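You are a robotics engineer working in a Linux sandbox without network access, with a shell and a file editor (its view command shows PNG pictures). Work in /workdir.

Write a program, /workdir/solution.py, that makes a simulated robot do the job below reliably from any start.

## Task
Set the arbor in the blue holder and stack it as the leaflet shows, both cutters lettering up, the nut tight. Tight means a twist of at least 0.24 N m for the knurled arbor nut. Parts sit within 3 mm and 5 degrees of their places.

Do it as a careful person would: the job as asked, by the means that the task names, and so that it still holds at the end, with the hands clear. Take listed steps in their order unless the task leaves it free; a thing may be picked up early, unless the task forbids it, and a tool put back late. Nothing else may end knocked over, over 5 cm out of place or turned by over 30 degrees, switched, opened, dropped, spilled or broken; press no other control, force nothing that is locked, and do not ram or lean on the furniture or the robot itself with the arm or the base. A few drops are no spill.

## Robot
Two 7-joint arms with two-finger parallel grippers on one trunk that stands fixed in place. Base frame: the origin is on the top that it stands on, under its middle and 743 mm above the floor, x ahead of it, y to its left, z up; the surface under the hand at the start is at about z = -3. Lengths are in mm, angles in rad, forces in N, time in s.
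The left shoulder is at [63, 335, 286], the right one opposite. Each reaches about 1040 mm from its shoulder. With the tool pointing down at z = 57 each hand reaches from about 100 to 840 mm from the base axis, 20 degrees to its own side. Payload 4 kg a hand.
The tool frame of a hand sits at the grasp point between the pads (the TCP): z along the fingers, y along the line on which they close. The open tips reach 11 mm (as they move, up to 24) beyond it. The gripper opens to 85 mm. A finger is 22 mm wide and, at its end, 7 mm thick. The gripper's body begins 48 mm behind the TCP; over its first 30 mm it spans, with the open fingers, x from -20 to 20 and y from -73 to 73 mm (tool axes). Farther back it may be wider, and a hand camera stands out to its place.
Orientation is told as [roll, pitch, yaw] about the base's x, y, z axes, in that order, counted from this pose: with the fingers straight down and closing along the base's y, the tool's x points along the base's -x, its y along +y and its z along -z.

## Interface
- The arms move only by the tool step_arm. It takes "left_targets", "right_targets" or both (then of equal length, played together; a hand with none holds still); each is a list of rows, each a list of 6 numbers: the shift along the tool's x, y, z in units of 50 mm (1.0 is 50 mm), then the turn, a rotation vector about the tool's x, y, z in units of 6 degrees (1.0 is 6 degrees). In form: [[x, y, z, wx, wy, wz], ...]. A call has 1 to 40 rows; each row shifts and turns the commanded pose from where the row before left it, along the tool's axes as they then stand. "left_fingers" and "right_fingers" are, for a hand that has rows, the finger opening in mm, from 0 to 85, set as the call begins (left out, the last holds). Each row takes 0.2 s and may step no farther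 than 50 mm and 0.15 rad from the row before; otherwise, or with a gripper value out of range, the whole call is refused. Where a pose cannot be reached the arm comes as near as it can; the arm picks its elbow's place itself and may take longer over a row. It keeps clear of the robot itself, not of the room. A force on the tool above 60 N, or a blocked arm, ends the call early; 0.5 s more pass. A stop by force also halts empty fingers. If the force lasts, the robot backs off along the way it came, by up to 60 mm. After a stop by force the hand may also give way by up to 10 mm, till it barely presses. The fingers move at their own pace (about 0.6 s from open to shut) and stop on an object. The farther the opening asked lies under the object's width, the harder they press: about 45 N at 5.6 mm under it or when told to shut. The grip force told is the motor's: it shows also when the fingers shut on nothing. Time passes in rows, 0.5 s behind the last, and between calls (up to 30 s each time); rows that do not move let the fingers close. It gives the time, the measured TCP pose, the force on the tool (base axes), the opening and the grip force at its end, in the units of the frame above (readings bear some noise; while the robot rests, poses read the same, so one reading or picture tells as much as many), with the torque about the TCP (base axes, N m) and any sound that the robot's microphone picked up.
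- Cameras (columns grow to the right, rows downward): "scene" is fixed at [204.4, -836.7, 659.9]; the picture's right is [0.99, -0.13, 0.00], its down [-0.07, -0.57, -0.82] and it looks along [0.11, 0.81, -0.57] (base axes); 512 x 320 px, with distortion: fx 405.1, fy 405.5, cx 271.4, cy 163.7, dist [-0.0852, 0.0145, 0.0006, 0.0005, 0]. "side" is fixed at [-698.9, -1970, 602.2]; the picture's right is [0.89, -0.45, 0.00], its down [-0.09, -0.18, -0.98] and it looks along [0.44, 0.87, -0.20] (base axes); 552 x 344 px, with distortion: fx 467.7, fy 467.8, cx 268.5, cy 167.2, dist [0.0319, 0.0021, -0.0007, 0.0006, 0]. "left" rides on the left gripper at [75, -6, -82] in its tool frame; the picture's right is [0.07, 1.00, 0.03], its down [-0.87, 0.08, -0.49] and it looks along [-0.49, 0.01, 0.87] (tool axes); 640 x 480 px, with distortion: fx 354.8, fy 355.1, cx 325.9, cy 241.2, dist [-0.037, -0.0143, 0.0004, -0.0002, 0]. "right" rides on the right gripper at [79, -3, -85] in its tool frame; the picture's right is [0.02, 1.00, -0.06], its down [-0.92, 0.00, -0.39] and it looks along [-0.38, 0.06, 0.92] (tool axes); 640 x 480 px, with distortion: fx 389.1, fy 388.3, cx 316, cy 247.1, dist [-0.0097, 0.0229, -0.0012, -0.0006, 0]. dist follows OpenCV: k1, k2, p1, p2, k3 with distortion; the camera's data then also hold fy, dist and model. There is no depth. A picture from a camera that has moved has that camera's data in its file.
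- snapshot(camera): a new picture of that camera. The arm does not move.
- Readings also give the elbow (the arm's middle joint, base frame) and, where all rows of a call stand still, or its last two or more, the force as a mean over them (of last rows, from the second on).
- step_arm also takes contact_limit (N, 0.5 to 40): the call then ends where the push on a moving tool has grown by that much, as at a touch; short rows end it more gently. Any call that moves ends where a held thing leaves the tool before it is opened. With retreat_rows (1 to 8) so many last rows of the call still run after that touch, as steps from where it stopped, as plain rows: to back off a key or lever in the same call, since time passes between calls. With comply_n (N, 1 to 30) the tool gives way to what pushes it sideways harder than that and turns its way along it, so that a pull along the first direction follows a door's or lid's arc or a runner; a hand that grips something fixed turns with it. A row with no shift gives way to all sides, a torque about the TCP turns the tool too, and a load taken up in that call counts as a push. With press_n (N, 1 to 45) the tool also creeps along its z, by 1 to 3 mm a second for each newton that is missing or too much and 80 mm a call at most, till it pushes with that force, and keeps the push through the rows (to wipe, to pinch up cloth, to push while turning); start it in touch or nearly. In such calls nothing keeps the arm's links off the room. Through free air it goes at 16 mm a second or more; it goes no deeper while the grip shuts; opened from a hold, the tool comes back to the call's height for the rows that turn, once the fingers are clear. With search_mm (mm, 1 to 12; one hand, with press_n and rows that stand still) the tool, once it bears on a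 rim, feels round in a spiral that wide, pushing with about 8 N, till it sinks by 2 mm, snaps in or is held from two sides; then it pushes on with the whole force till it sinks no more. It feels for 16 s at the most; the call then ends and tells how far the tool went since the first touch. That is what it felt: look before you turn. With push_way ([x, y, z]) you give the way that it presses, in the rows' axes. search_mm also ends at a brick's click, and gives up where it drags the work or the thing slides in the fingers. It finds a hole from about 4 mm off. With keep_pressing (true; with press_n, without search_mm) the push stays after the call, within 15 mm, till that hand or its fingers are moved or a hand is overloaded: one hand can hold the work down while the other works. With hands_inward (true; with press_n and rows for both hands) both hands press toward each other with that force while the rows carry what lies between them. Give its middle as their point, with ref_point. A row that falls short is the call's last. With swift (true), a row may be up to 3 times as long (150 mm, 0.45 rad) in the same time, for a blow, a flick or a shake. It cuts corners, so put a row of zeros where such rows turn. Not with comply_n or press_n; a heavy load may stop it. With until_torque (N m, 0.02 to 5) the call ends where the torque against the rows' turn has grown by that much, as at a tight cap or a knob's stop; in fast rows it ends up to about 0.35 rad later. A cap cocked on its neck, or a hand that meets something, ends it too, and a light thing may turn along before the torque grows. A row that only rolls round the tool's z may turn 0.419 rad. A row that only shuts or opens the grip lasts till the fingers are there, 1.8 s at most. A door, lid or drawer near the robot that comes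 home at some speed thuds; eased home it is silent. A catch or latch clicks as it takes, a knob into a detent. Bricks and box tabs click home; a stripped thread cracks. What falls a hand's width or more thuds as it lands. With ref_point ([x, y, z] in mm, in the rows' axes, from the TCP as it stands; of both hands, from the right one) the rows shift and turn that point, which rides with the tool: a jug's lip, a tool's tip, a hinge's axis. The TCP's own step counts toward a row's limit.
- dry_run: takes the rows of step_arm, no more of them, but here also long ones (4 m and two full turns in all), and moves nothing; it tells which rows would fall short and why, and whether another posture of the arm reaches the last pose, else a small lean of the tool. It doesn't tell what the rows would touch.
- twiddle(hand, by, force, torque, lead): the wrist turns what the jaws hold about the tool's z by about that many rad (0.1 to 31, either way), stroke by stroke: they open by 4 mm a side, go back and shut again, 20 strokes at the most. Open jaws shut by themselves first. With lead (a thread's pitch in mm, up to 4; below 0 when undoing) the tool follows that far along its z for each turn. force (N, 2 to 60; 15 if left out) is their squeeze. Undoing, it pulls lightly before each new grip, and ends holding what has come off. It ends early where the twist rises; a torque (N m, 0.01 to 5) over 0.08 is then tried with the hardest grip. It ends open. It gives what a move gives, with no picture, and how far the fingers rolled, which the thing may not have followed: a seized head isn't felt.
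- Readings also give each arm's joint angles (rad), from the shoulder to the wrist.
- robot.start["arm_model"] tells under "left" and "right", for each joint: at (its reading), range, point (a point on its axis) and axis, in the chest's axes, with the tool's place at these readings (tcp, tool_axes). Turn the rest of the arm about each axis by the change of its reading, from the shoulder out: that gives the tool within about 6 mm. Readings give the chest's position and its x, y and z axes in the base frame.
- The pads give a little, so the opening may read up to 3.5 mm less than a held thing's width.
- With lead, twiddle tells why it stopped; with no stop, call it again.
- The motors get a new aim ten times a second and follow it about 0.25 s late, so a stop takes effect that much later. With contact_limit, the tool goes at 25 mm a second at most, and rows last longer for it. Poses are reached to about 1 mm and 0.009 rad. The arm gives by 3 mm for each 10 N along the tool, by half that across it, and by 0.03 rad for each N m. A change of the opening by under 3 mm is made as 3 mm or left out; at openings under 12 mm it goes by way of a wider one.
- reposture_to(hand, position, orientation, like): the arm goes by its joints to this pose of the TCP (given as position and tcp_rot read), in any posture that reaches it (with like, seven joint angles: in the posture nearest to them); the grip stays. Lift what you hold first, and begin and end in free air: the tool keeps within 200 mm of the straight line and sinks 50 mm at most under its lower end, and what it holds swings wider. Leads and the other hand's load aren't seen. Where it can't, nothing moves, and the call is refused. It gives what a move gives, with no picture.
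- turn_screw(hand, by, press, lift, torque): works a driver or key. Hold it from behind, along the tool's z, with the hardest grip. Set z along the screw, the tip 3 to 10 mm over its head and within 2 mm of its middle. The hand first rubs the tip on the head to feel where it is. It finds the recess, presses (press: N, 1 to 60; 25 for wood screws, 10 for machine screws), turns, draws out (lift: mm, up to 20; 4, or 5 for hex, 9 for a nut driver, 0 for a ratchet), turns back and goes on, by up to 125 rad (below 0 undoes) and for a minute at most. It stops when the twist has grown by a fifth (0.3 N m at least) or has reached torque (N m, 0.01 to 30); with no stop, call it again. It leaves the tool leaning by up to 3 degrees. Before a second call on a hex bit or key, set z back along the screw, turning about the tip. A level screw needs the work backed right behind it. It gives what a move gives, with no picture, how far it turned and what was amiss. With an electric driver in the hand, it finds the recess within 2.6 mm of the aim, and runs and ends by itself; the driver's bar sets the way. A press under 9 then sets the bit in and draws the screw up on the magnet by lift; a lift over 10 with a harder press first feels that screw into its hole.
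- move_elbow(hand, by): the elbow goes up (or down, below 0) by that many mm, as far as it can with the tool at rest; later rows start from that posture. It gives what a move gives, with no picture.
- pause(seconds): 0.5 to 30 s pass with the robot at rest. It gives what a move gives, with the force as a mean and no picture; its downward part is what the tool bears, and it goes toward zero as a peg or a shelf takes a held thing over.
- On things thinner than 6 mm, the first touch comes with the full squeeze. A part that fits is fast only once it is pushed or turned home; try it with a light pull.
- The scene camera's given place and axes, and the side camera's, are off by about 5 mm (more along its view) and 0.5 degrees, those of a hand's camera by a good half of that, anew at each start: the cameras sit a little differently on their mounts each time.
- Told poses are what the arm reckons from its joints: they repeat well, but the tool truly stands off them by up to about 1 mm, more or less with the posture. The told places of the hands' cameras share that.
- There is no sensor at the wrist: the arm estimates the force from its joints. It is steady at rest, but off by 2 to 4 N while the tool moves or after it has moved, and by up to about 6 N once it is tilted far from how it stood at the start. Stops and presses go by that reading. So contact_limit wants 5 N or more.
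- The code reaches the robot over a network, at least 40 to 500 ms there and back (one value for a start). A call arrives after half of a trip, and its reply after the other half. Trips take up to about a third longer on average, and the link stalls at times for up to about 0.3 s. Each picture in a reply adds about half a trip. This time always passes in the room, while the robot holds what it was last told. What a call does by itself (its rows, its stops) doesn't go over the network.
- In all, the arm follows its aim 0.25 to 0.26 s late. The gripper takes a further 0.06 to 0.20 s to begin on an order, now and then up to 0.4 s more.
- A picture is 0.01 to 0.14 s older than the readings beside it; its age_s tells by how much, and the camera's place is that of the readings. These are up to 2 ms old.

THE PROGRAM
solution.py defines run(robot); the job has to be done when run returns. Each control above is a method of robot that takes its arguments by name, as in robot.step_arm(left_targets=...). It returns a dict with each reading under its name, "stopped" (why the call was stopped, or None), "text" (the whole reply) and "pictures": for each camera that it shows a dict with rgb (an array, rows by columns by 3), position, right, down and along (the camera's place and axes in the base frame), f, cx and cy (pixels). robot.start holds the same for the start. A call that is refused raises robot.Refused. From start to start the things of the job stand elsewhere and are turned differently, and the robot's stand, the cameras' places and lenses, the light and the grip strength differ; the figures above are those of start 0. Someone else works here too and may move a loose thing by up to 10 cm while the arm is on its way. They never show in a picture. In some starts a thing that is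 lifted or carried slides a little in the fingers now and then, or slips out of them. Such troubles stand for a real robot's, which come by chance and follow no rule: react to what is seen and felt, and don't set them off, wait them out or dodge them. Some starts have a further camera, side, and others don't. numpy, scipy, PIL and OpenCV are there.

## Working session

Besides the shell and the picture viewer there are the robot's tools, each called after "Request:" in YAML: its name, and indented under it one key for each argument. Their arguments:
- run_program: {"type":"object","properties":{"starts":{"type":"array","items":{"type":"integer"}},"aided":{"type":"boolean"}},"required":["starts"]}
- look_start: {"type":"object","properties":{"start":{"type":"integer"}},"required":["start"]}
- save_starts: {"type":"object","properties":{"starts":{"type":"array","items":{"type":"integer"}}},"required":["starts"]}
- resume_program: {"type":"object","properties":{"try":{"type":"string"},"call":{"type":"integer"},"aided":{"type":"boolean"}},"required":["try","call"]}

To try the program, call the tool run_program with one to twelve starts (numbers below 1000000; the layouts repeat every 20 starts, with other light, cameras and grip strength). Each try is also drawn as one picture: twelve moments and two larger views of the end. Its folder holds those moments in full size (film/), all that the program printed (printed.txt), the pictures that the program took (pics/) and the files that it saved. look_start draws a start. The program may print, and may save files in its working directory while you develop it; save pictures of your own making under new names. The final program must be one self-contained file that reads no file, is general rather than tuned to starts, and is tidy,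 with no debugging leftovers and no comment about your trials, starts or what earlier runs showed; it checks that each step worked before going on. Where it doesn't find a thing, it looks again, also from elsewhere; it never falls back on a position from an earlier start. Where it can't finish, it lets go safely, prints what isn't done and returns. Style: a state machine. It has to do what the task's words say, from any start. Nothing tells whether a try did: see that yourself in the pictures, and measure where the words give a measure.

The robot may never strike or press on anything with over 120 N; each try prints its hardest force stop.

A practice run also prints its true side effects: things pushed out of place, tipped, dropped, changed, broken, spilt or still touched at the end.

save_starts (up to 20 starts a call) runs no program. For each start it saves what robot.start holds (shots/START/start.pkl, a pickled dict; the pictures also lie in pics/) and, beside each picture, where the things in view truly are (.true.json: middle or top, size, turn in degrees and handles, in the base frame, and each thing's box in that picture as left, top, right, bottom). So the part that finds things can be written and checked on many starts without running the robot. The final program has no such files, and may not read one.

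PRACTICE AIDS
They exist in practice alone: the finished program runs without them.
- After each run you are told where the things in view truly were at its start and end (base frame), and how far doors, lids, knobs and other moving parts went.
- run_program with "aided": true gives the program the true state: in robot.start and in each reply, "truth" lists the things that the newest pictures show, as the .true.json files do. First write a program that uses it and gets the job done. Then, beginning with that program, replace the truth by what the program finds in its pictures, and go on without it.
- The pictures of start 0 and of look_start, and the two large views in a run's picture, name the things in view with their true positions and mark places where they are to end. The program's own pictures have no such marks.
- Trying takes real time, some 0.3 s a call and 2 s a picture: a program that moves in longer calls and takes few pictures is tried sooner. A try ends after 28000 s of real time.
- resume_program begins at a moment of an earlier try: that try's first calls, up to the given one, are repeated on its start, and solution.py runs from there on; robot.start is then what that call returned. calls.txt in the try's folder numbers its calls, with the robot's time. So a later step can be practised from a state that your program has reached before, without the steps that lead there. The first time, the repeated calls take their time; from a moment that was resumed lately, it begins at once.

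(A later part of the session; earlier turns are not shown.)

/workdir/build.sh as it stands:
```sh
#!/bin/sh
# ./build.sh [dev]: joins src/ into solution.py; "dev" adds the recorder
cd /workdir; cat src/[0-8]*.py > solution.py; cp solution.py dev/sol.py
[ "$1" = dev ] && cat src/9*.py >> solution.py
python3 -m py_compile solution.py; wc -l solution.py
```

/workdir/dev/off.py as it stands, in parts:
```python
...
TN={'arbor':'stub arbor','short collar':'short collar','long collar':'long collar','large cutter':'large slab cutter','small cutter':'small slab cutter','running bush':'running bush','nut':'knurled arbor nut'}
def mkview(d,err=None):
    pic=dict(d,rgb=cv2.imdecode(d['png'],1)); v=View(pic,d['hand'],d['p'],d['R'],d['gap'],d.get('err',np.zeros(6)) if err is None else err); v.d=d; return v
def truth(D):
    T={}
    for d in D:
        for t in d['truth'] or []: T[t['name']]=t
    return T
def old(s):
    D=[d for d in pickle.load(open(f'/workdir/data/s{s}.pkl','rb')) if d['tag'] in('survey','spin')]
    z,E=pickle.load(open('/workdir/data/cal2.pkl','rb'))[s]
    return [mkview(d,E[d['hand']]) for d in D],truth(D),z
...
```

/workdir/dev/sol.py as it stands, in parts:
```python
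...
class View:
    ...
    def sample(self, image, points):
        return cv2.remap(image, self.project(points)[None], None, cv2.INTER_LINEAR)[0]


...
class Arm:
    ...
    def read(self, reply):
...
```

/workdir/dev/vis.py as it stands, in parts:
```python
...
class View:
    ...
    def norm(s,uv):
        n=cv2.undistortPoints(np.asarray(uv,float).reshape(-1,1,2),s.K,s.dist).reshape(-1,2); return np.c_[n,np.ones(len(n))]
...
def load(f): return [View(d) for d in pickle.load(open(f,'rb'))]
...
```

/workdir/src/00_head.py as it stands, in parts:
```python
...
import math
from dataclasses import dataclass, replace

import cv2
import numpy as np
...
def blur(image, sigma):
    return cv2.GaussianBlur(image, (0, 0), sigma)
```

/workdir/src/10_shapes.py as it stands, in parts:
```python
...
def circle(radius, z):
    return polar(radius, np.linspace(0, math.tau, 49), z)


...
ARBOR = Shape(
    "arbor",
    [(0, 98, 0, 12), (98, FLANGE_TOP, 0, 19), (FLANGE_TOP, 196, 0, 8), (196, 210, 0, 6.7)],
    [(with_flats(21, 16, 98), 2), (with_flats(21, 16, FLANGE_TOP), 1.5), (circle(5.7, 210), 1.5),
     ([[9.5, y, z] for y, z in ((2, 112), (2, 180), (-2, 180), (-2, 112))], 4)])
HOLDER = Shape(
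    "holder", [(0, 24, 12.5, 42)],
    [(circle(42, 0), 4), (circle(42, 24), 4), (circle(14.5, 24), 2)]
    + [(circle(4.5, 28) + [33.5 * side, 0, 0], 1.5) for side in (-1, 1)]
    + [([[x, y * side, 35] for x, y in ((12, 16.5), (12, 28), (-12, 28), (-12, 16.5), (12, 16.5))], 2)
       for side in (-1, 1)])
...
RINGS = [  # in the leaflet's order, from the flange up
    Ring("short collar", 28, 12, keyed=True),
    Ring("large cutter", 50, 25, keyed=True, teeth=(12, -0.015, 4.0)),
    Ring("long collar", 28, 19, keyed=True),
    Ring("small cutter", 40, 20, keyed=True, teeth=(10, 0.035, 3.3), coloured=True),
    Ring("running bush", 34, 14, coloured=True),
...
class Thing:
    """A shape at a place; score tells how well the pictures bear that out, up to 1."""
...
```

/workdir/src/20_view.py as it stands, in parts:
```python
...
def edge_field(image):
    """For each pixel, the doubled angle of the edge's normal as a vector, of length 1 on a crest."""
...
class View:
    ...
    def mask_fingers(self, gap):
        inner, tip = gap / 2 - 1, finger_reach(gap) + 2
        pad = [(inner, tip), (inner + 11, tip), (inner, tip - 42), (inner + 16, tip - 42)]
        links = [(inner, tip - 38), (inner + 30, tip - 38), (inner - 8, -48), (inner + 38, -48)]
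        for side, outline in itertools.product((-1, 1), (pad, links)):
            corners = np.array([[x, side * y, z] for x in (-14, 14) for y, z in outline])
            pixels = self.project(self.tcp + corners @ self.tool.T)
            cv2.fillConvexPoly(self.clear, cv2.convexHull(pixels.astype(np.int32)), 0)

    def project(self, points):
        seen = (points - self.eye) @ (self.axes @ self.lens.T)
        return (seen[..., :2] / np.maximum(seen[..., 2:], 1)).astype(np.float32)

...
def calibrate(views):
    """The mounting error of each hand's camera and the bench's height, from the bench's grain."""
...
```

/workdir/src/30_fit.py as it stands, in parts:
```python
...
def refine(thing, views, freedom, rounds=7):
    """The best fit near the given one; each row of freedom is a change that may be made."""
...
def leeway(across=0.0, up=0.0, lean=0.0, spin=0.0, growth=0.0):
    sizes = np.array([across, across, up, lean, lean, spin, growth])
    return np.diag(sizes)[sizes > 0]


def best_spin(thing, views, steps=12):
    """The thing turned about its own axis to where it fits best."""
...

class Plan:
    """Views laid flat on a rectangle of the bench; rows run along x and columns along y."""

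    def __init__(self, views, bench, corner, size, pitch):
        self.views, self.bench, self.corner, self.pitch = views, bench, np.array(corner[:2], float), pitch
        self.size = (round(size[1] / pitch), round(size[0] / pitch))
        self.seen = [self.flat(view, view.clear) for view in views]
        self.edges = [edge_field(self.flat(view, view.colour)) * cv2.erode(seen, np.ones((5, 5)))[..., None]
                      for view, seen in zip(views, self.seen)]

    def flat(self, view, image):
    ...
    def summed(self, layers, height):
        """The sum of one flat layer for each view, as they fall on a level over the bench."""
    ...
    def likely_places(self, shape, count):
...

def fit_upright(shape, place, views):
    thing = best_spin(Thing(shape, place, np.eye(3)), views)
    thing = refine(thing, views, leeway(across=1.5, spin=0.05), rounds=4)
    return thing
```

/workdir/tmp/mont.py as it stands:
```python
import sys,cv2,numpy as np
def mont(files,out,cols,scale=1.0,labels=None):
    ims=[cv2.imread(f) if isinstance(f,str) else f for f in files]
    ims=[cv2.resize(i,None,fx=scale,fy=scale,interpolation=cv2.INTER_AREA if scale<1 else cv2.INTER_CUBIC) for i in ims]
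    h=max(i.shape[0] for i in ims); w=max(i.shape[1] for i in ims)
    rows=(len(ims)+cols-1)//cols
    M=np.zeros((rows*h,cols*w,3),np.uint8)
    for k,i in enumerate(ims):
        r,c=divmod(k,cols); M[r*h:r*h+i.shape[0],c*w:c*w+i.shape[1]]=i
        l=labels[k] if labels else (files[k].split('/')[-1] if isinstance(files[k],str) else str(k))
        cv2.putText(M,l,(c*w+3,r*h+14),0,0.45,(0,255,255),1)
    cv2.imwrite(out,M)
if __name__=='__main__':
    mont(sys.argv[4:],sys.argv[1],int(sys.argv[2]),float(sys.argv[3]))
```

```bash
cd /workdir && grep -v shot runs/014_start6/log.txt | sed 's/  */ /g' | head -28 | cut -c1-200; python3 - <<'E'
import sys; sys.path.insert(0,'dev')
from off import *
D=pickle.load(open('runs/014_start6/shots.pkl','rb'));o=[]
for d in D:
    v=mkview(d);im=v.rgb[...,::-1].copy();cv2.drawContours(im,cv2.findContours(v.clear,cv2.RETR_LIST,1)[0],-1,(0,255,0),2);o.append(im)
mont(o,'tmp/m1.png',5,0.55)
E
```

```text
 t0.0 l [468. 275.7 306.6] [-3.142, 0.0] lean 0.000 g 85.2 F [0. 0. 0.] T [0. 0. 0.] q [-0.63 0.49 -1.18 1.53 0.46 1.42 2.56] 
 t0.0 r [ 435.1 -148.5 282.2] [-3.142, 0.0] lean 0.000 g 85.2 F [0. 0. 0.] T [0. 0. 0.] q [-0.04 0.36 -0.68 1.59 0.23 1.28 2.46] 
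 t1.6 l [468. 276.2 420. ] [-3.142, 0.0] lean 0.000 g 85.2 F [-2.5 0. 1.4] T [ 0.06 -0.37 -0.07] q [-0.57 0.44 -1.19 1.2 0.41 1.75 2.63] 
 t3.5 r [ 434.5 -148.9 419.8] [-3.142, 0.0] lean 0.000 g 85.2 F [-0.9 -0.2 1.7] T [ 0.37 -0.22 0.13] q [-0.01 0.32 -0.7 1.19 0.2 1.7 2.51] 
 t11.8 l [305.1 329.5 674.6] [0.0, 0.602] lean 0.002 g 85.2 F [-2.4 -1.4 3.9] T [0.25 0.1 0.24] q [-0.02 -0.31 0. 1. -0.01 1.85 0.01] 
 t19.9 r [ 304.8 -330.4 674.7] [0.0, 0.597] lean 0.002 g 85.2 F [-1.6 -0.9 0.3] T [ 0.21 -0.14 0.13] q [-0.01 -0.31 0. 0.99 -0.01 1.86 0.01] 
 t23.9 l [239.8 101.4 400.7] [1.744, 0.002] lean -0.002 g 85.2 F [-1.1 -1.5 0.6] T [ 0.26 -0.06 -0.04] q [-0.72 -0.24 -1.26 1.59 -0.23 1.63 -2.29] 
want [240. 100. 400. 1.75 0. ] [[ 0.91 -0.05 -0. 1.61 0. 1.59 -2.65]]
 t26.4 l [251.5 331.9 399.1] [1.835, 0.351] lean -0.000 g 85.2 F [-3. -1.3 0.7] T [ 0.15 -0.41 -0.27] q [-0.66 -0.26 -0.78 1.76 0.15 1.69 -1.91] 
want [252.53 332.51 400. 1.83 0.35] [[ 0.43 -0.17 -0. 1.78 0.27 1.76 -2.24]]
 t28.7 l [336.6 350. 400.9] [1.223, 0.351] lean 0.001 g 85.2 F [-2.1 -0.4 3.2] T [-0.23 -0.27 -0.04] q [-0.53 -0.18 -0.66 1.74 0.23 1.47 -1.37] 
want [336.3 349.73 400. 1.22 0.35] [[ 0.32 -0.15 -0. 1.75 0.35 1.53 -1.56]]
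 t31.8 l [394. 118. 399.9] [0.172, 0.346] lean 0.000 g 85.2 F [-2.7 -2.4 3.1] T [ 0.25 -0.02 0.08] q [-0.14 0.09 -1. 1.57 0.38 1.35 -1.07] 
want [394.51 118.43 400. 0.17 0.35] [[ 0.78 0.03 0. 1.59 0.29 1.33 -1. ]]
 t33.9 l [259.9 99.6 400.4] [-0.002, 0.003] lean 0.000 g 85.2 F [-0.9 -0.5 1.3] T [ 0.12 -0.21 -0.06] q [-0.17 0. -1. 1.56 0. 1.58 -0.83] 
want [260. 100. 400. 0. 0.] [[ 0.86 -0.02 -0. 1.58 0. 1.58 -0.86]]
 t36.5 l [269.5 240.4 399. ] [-0.697, -0.002] lean 0.005 g 85.2 F [-3. -1.6 0.2] T [ 0.24 -0.59 0.05] q [ 0.03 -0.21 -0.27 1.73 -0.06 1.61 0.4 ] 
want [270. 240. 400. -0.7 0. ] [[ 0.4 -0.21 -0. 1.74 0. 1.61 0.29]]
 t39.2 l [300.1 269.4 400.2] [-1.568, 0.099] lean -0.002 g 85.2 F [-0.8 -1.2 0.4] T [ 0.01 -0.27 0.02] q [ 0.13 -0.17 0.01 1.72 -0.1 1.58 1.45] 
want [300. 269.1 400. -1.57 0.1 ] [[ 0.12 -0.17 -0. 1.72 -0.1 1.58 1.44]]
 t41.9 l [360.9 15.1 399.6] [-1.748, 0.345] lean -0.007 g 85.2 F [-2.7 -2. 1. ] T [ 0.28 -0.38 0.01] q [ 0.38 0.17 -0.25 1.44 -0.27 1.39 1.16] 
want [361.57 15.49 400. -1.75 0.35] [[ 0.59 0.16 0. 1.44 -0.32 1.41 1.19]]
 t44.8 l [379.9 250.5 399.9] [-2.616, 0.009] lean 0.002 g 85.2 F [-0.8 -0.1 0.8] T [ 0. -0.19 -0.06] q [ 0.07 0.05 -0.18 1.51 0. 1.59 2.37] 
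want [380. 250. 400. -2.62 0. ] [[ 0.24 0.04 0. 1.52 -0.01 1.59 2.38]]
 t47.5 l [144.9 151.6 398.3] [-2.966, 0.347] lean -0.000 g 85.2 F [-3. -1.1 1.6] T [ 0.19 -0.48 -0.14] q [ 0.25 -0.16 -0.36 1.76 -0.3 1.78 2.34] 
want [145.49 151.57 400. -2.97 0.35] [[ 0.7 -0.16 -0. 1.77 -0.27 1.75 2.24]]
 t55.3 l [305.4 329.7 674.9] [-0.002, 0.602] lean -0.002 g 85.2 F [-2.5 0.3 1.4] T [ 0.04 -0.15 0.03] q [-0.02 -0.31 0. 1. -0.01 1.85 0.01] 
 t59.4 r [241.3 -98.8 400.9] [-1.746, -0.002] lean -0.002 g 85.2 F [1. 0.1 2.7] T [0.2 0.1 0.11] q [-0.72 -0.22 -1.28 1.58 -0.21 1.62 -2.31] 
```

View /workdir/tmp/m1.png

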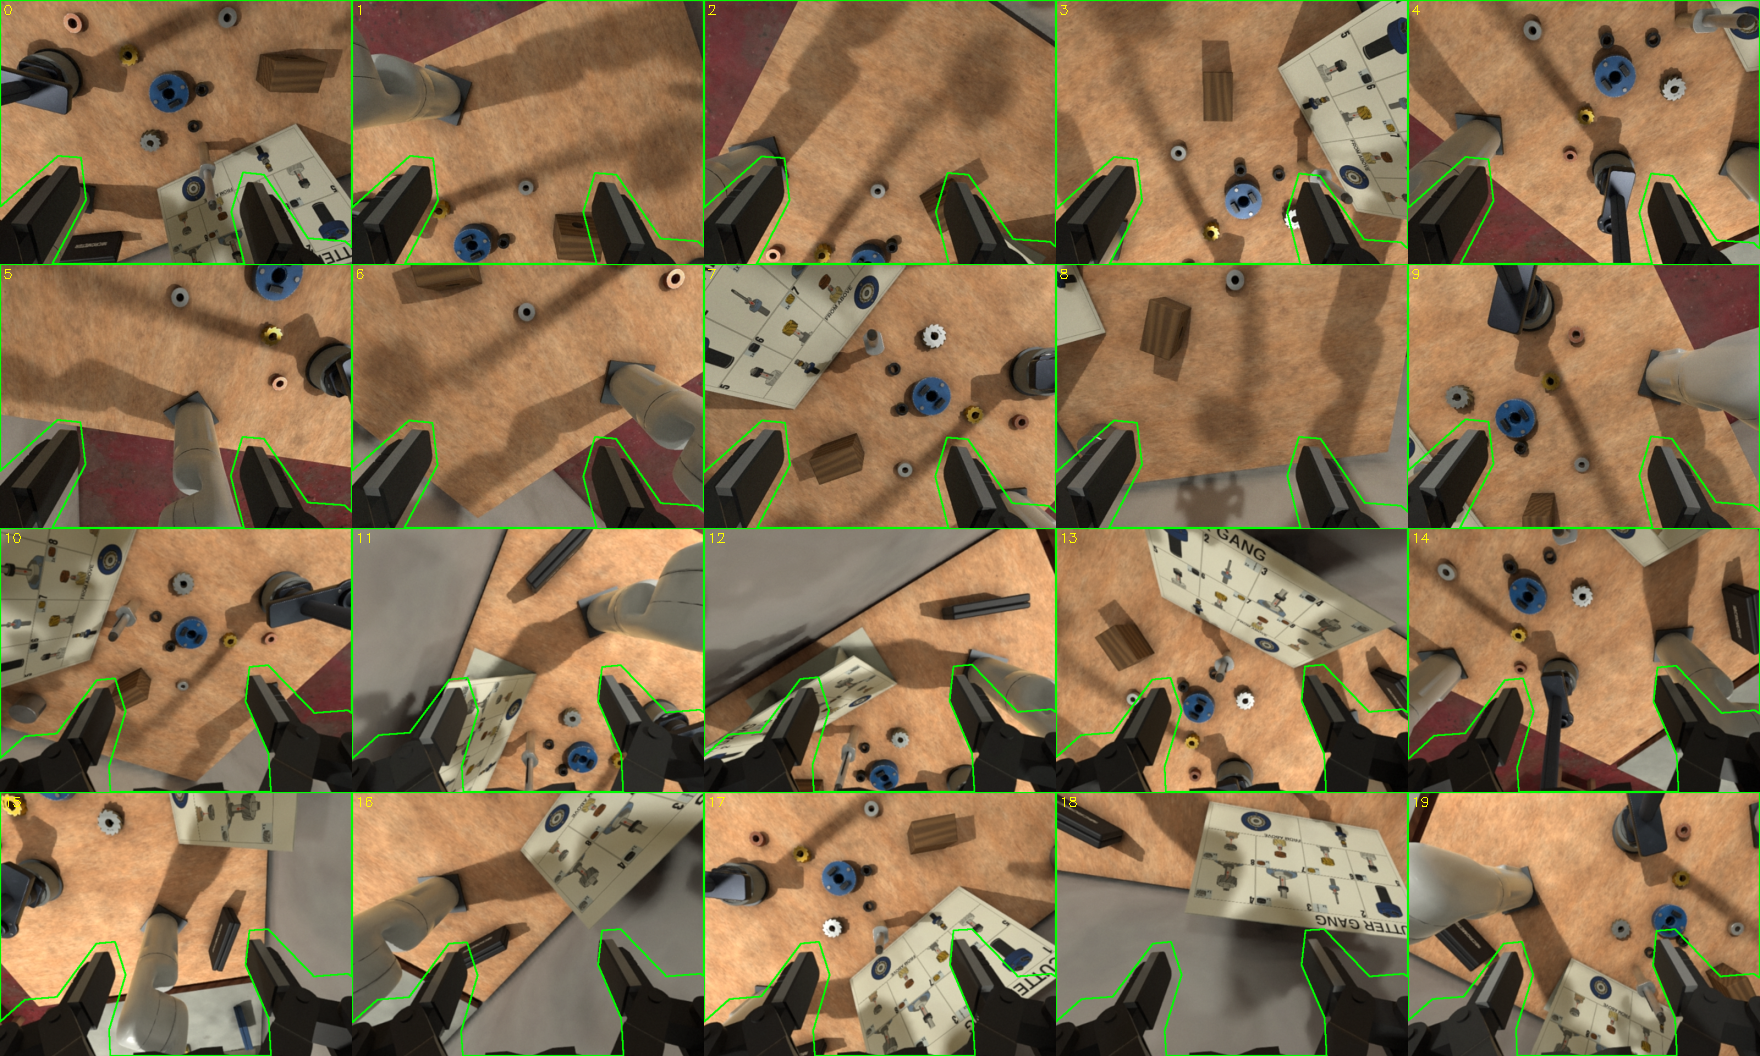

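```bash
cd /workdir && cp runs/014_start6/shots.pkl data/n6.pkl && python3 - <<'E'
s=open('src/30_fit.py').read()
s=s[:s.index("def fit_upright")]
s=s.rstrip()+'''

    def bare_bench(self):
        """For each view, where it shows the bench's own colour and the grain that the others show."""
        grains, tints = [], []
        for view, seen in zip(self.views, self.seen):
            light = np.maximum(view.colour[..., :1], 0) + 8
            flat = self.flat(view, np.dstack([np.log(light), view.colour[..., 1:] / light]))
            grain = blur(flat[..., 0], 0.6) - blur(flat[..., 0], 1.8)
            grains.append(grain / np.sqrt(blur(grain * grain, 1.5) + 4e-6) * cv2.erode(seen, np.ones((7, 7))))
            tints.append(flat[..., 1:])
        total, masks = sum(grains), []
        for grain, tint, seen in zip(grains, tints, self.seen):
            others = total - grain
            match = blur(grain * others, 3) / np.sqrt(blur(grain ** 2, 3) * blur(others ** 2, 3) + 1e-6) * seen
            usual = np.median(tint[match >= min(0.75, match.max())], 0)
            same = np.linalg.norm(blur(tint, 1) - usual, axis=2) < 0.04 + 0.25 * np.linalg.norm(usual)
            masks.append(cv2.morphologyEx(np.uint8(same & (match > 0.45)), cv2.MORPH_OPEN, np.ones((5, 5))))
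        return masks


def fit_upright(shape, place, views):
    thing = refine(best_spin(Thing(shape, place, np.eye(3)), views), views, leeway(across=1.5, spin=0.05), rounds=4)
    return best_spin(thing, views)
'''
s=s.replace('''        self.edges = [edge_field(self.flat(view, view.colour)) * cv2.erode(seen, np.ones((5, 5)))[..., None]
                      for view, seen in zip(views, self.seen)]
''','''
    @cached_property
    def edges(self):
        return [edge_field(self.flat(view, view.colour)) * cv2.erode(seen, np.ones((5, 5)))[..., None]
                for view, seen in zip(self.views, self.seen)]
''')
open('src/30_fit.py','w').write(s)
s=open('src/00_head.py').read()
s=s.replace("from dataclasses import dataclass, replace\n","from dataclasses import dataclass, replace\nfrom functools import cached_property\n")
open('src/00_head.py','w').write(s)
s=open('src/20_view.py').read()
s=s.replace('''            pixels = self.project(self.tcp + corners @ self.tool.T)
            cv2.fillConvexPoly(self.clear, cv2.convexHull(pixels.astype(np.int32)), 0)
''','''            self.blot(self.clear, self.tcp + corners @ self.tool.T)

    def blot(self, mask, corners):
        cv2.fillConvexPoly(mask, cv2.convexHull(np.clip(self.project(corners), -5000, 5000).astype(np.int32)), 0)
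''')
open('src/20_view.py','w').write(s)
s=open('src/10_shapes.py').read()
s+='''
    def hulls(self, margin):
        """For each of its tubes, points that enclose it with a margin."""
        return [self.foot + np.vstack([circle(outer + margin, bottom - margin),
                                       circle(outer + margin, top + margin)]) @ self.axes.T
                for bottom, top, _, outer in self.shape.tubes]

    def distance(self, points):
        local = (points - self.foot) @ self.axes
        r, z = np.hypot(local[..., 0], local[..., 1]), local[..., 2]
        return np.min([np.maximum(r - outer, np.maximum(bottom - z, z - top))
                       for bottom, top, _, outer in self.shape.tubes], 0)
'''
open('src/10_shapes.py','w').write(s)
E
cat > src/50_room.py <<'E'


# ---------------------------------------------------------------- keeping clear of things

def chain(start, end, radius, count):
    """Balls [x, y, z, radius] in a row."""
    centres = np.linspace(start, end, count, axis=-2)
    return np.concatenate([centres, np.full(centres.shape[:-1] + (1,), radius)], -1)


TRUNK = np.vstack([chain([0, 0, 0], [0, 0, 60], 48, 3), chain([-110, 0, 112], [82, 0, 112], 29, 9),
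                   chain([0, 0, 120], [-190, 0, 900], 26, 22)]
                  + [chain([60, y, 0], [60, y, 290], 54, 8) for y in (-330, 330)])


class Clutter:
    """The space that the walls and the things which are no part of the job may fill."""
    CELL = 6.0

    def __init__(self, views, bench, things):
        plan = Plan(views, bench, BENCH_CORNER, BENCH_SIZE, self.CELL / 3)
        hulls = [hull for thing in things for hull in thing.hulls(9)]
        hulls += [ball[:3] + circle(ball[3] + 15, 0) for ball in TRUNK if ball[2] < 300]
        bare, judged = plan.bare_bench(), []
        for view, mask in zip(views, bare):
            open_sight = cv2.erode(view.clear, np.ones((15, 15)), borderValue=0)
            for hull in hulls:
                view.blot(open_sight, hull)
            judged.append(plan.flat(view, open_sight) | mask)

        def votes(height):
            return plan.summed(bare, height)[::3, ::3], plan.summed(judged, height)[::3, ::3]

        def filled(height):
            free, total = votes(height)
            return (total >= 2) & (free < 1.1 + 0.1 * total) & (free < 0.5 * total)

        levels = np.arange(0, 330, self.CELL)
        solid = np.logical_and.accumulate([filled(level) for level in levels])
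        top = np.zeros(solid.shape[1:], np.uint8)
        sure = ndimage.binary_opening((votes(0)[0] >= 2) & ~solid[0], iterations=2)
        cv2.fillConvexPoly(top, cv2.convexHull(cv2.findNonZero(np.uint8(sure))), 1)
        footprint = ndimage.binary_opening(solid[0], np.ones((3, 3)))
        solid &= footprint & (levels[:, None, None] < self.tallest(footprint))
        self.walls = ndimage.distance_transform_edt(top) * self.CELL
        solid[0, 0, 0] = True
        self.solid=solid
        self.things = ndimage.distance_transform_edt(~solid) * self.CELL
        self.origin = np.r_[BENCH_CORNER, bench]

    def tallest(self, footprint):
        """A bound on heights: loose things are low, and the leaflet leans away from the robot."""
        cells = np.indices(footprint.shape).astype(float)
        outward = cells * self.CELL + np.reshape(BENCH_CORNER, (2, 1, 1))
        outward /= np.linalg.norm(outward, axis=0) + 1
        nearer = [ndimage.map_coordinates(footprint, cells - k * outward, order=0) for k in range(1, 30)]
        return np.clip(np.logical_and.accumulate(nearer).sum(0) * self.CELL * 2.2, 100, 310)

    def distance(self, points):
        row, column, level = np.moveaxis((points - self.origin) / self.CELL, -1, 0)
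        things = ndimage.map_coordinates(self.things, [level, row, column], order=1, mode="nearest")
        things += np.maximum(level - len(self.things), 0) * self.CELL
        walls = ndimage.map_coordinates(self.walls, [row, column], order=1, mode="nearest")
        return np.minimum(things, walls)
E
sed -i 's/^class Plan:/BENCH_CORNER, BENCH_SIZE = (-200, -750), (1050, 1500)\n\n\nclass Plan:/' src/30_fit.py
./build.sh; cat > tmp/d6.py <<'E'
import sys; sys.path.insert(0,'dev')
from off import *
from multiprocessing import Pool
cv2.setNumThreads(1)
def drawmap(C,T):
    H=C.solid.sum(0)*6.;H[C.walls==0]=400
    im=cv2.applyColorMap((np.sqrt(H/400)*255).astype('u1'),cv2.COLORMAP_JET);im=cv2.resize(im,None,fx=2,fy=2,interpolation=0)
    for n,t in T.items():
        c=t['centre'];sz=t['size'] if t['tilt']!=90 else [t['size'][0],t['size'][2]]
        cv2.polylines(im,[cv2.boxPoints((((c[1]+750)/3+1,(c[0]+200)/3+1),(sz[1]/3,sz[0]/3),-t['yaw'])).astype('i4')],1,(255,255,255))
    return im[::-1,::-1].copy()
def f(s):
    if s==6:
        D=pickle.load(open('data/n6.pkl','rb'));V=[mkview(d) for d in D];z,E=calibrate(V);T=truth(D);print(z,E)
    else: V,T,z=old(s)
    P=Plan(V,z,(100,-300),(500,600),1.25)
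    th=[Thing(sh,np.r_[T[TN[sh.name]]['centre'][:2],z],np.eye(3)) for sh in [ARBOR]+RINGS]+[Thing(HOLDER,P.likely_places(HOLDER,1)[0],np.eye(3))]
    t=time.time();C=Clutter(V,z,th);print(s,round(time.time()-t,1),end='; ')
    return drawmap(C,T)
if __name__=='__main__':
    S=list(map(int,sys.argv[1:]));mont(Pool(2).map(f,S,1),'tmp/m1.png',4,1,sys.argv[1:])
E
export OMP_NUM_THREADS=1 OPENBLAS_NUM_THREADS=1; python3 tmp/d6.py 6 1 20 3 4 5 8 12 13 14 16 19
```

```text
621 solution.py
-6.535760358954646 {'left': array([-3.72, -0.08,  0.31,  0.01,  0.  , -0.  ]), 'right': array([-1.74,  3.32, -0.43,  0.  ,  0.  , -0.  ])}
6 3.5; 5 3.0; 12 3.1; 14 3.1; 19 3.0; 1 3.0; 20 3.0; 3 3.1; 4 3.0; 8 3.0; 13 3.0; 16 3.0; 
```

View /workdir/tmp/m1.png

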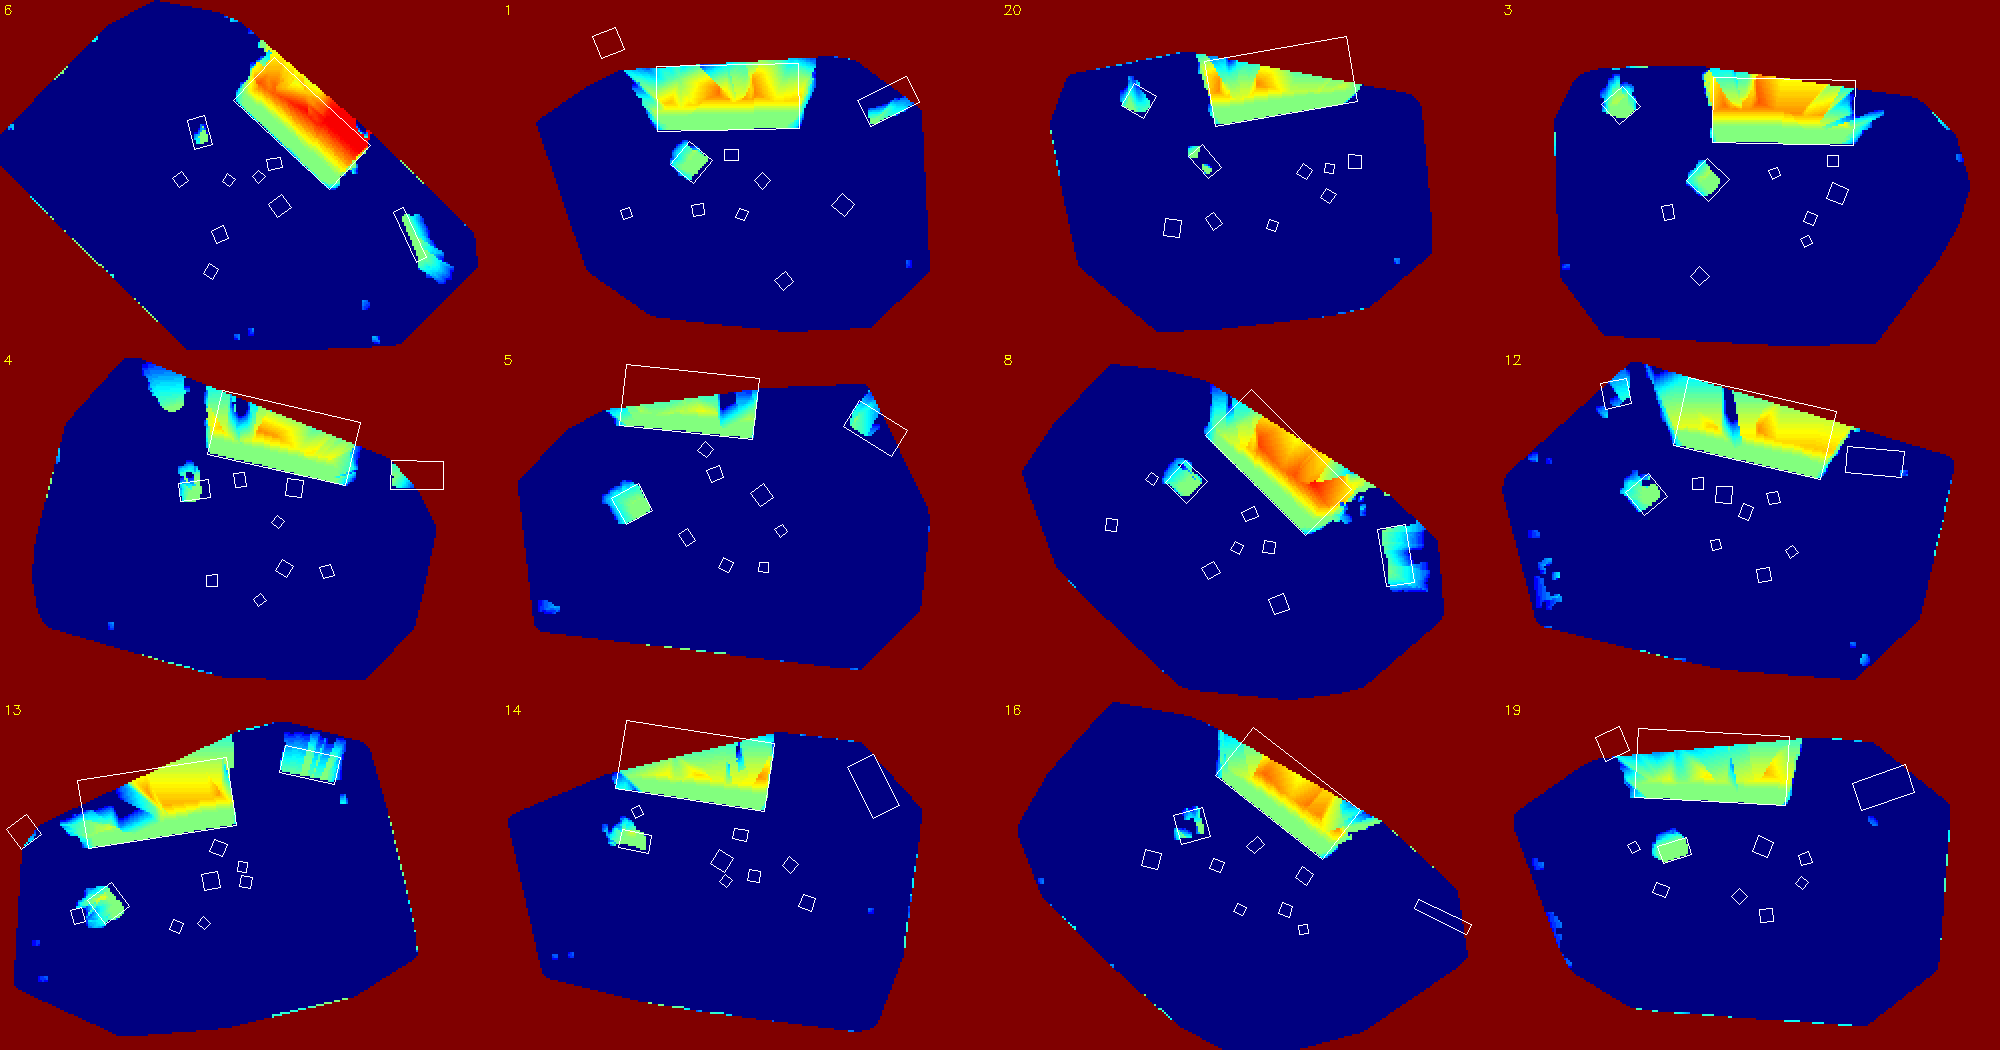

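```bash
cd /workdir && python3 - <<'E'
import sys; sys.path.insert(0,'dev')
from off import *
D=pickle.load(open('data/n6.pkl','rb'))
for d in D:d['tag']='survey'
pickle.dump(D,open('data/s6.pkl','wb'));C=pickle.load(open('data/cal2.pkl','rb'));C[6]=calibrate([mkview(d) for d in D]);pickle.dump(C,open('data/cal2.pkl','wb'))
E
cat > tmp/d7.py <<'E'
import sys; sys.path.insert(0,'dev')
from off import *
o=[]
for s in (6,20,16):
    V,T,z=old(s);c=np.array(T['arbor block']['centre']);V=[v for v in V if v.sample(v.clear,c[None])[0]]
    P=Plan(V,z,c[:2]-160,(320,320),2);B=P.bare_bench();r1=[];r2=[]
    for v,b in list(zip(V,B))[:11]:
        im=P.flat(v,v.rgb)[...,::-1].copy();r1.append(im);j=im.copy();j[b>0,0]=255;r2.append(j)
    z=[np.zeros_like(im)]*(11-len(r1));o+=r1+z+r2+z
mont(o,'tmp/m1.png',11,1,['']*len(o))
E
python3 tmp/d7.py
```

```text
(no output)
```

View /workdir/tmp/m1.png

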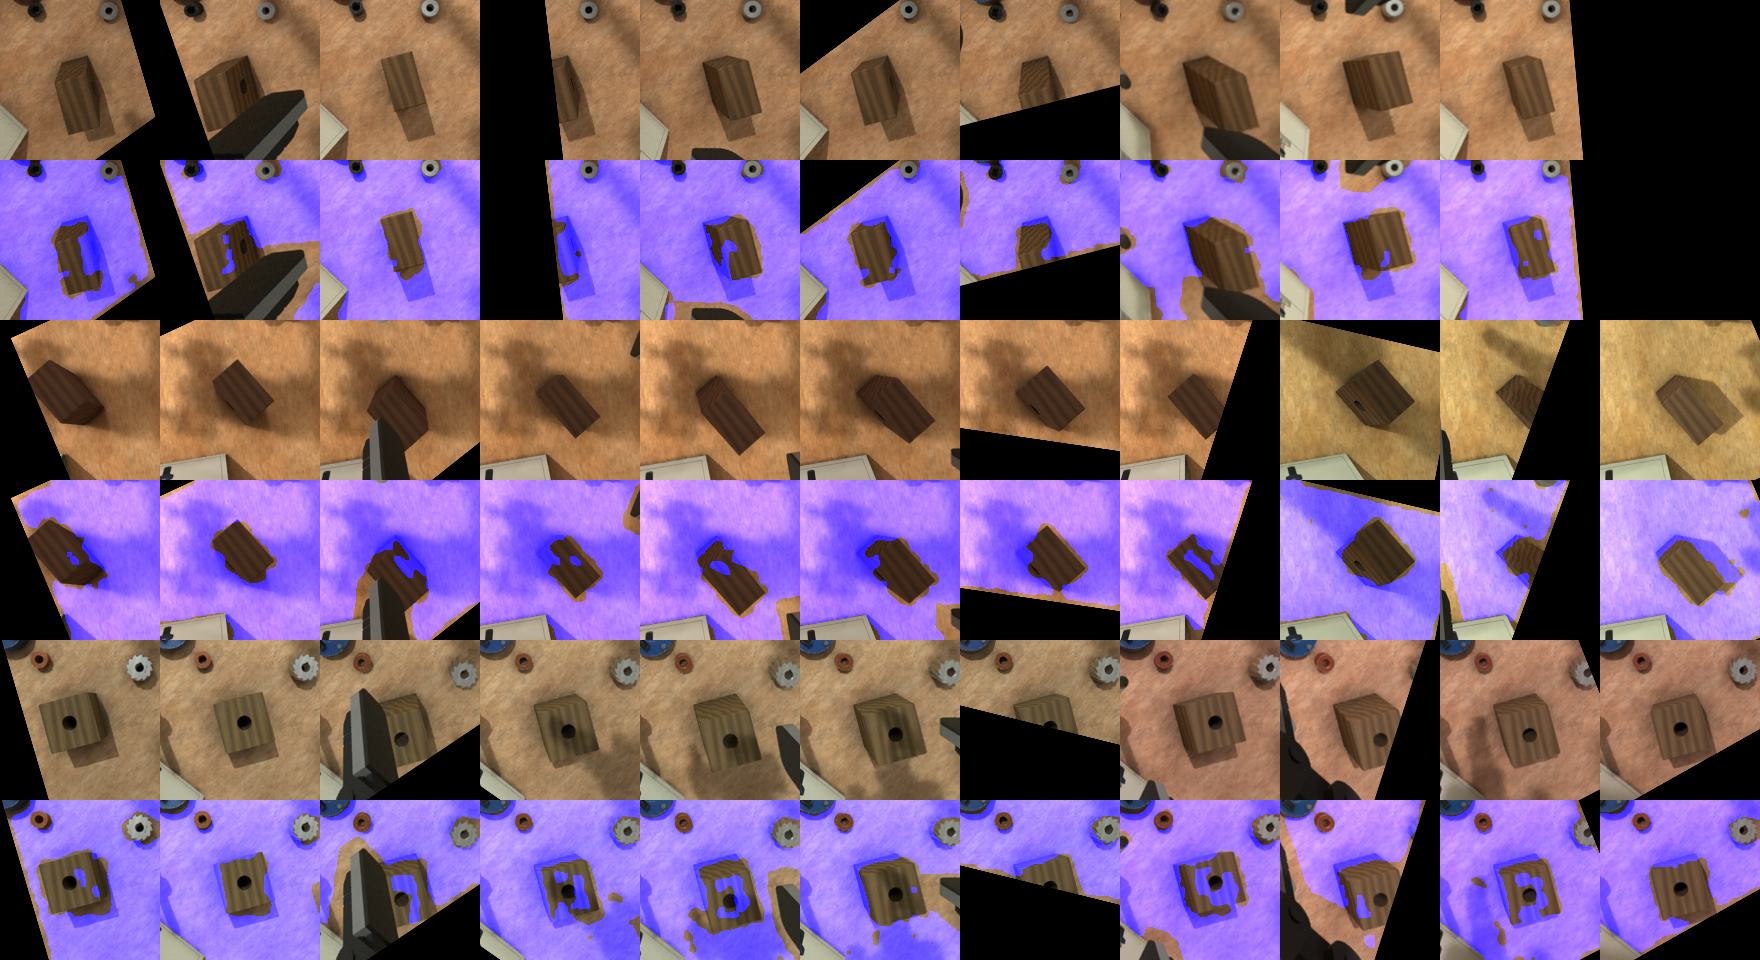

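```bash
cd /workdir && python3 - <<'E'
s=open('src/30_fit.py').read()
a=s.index("    def bare_bench");b=s.index("def fit_upright")
s=s[:a]+'''    def bare_bench(self):
        """For each view, where it shows the bench's own colour and the grain that the others show."""
        grains, tints = [], []
        for view, seen in zip(self.views, self.seen):
            light = np.maximum(view.colour[..., :1], 0) + 8
            flat = self.flat(view, np.dstack([np.log(light), view.colour[..., 1:] / light]))
            grains.append(evened(blur(flat[..., 0], 0.6) - blur(flat[..., 0], 1.5)) * cv2.erode(seen, np.ones((7, 7))))
            tints.append(flat[..., 1:])
        total, masks = sum(grains), []
        for grain, tint in zip(grains, tints):
            same = same_grain(grain, evened(total - grain))
            if same.any():
                usual = np.median(tint[same], 0)
                same &= np.linalg.norm(blur(tint, 1) - usual, axis=2) < 0.04 + 0.25 * np.linalg.norm(usual)
            masks.append(cv2.morphologyEx(np.uint8(same), cv2.MORPH_OPEN, np.ones((7, 7))))
        return masks


def evened(grain):
    return grain / np.sqrt(blur(grain * grain, 2) + 4e-6)


def same_grain(first, second):
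    """Where two textures agree along every direction, which stripes that line up by chance do not."""
    (ax, ay), (bx, by) = np.gradient(first), np.gradient(second)
    xx = blur(ax * bx - 0.2 * (ax * ax + bx * bx), 3)
    yy = blur(ay * by - 0.2 * (ay * ay + by * by), 3)
    xy = blur((ax * by + ay * bx) / 2 - 0.2 * (ax * ay + bx * by), 3)
    return (xx > 0) & (xx * yy > xy * xy)


'''+s[b:]
open('src/30_fit.py','w').write(s)
E
./build.sh; python3 tmp/d7.py; python3 tmp/mont.py tmp/m1.png 1 0.7 tmp/m1.png
```

```text
633 solution.py
```

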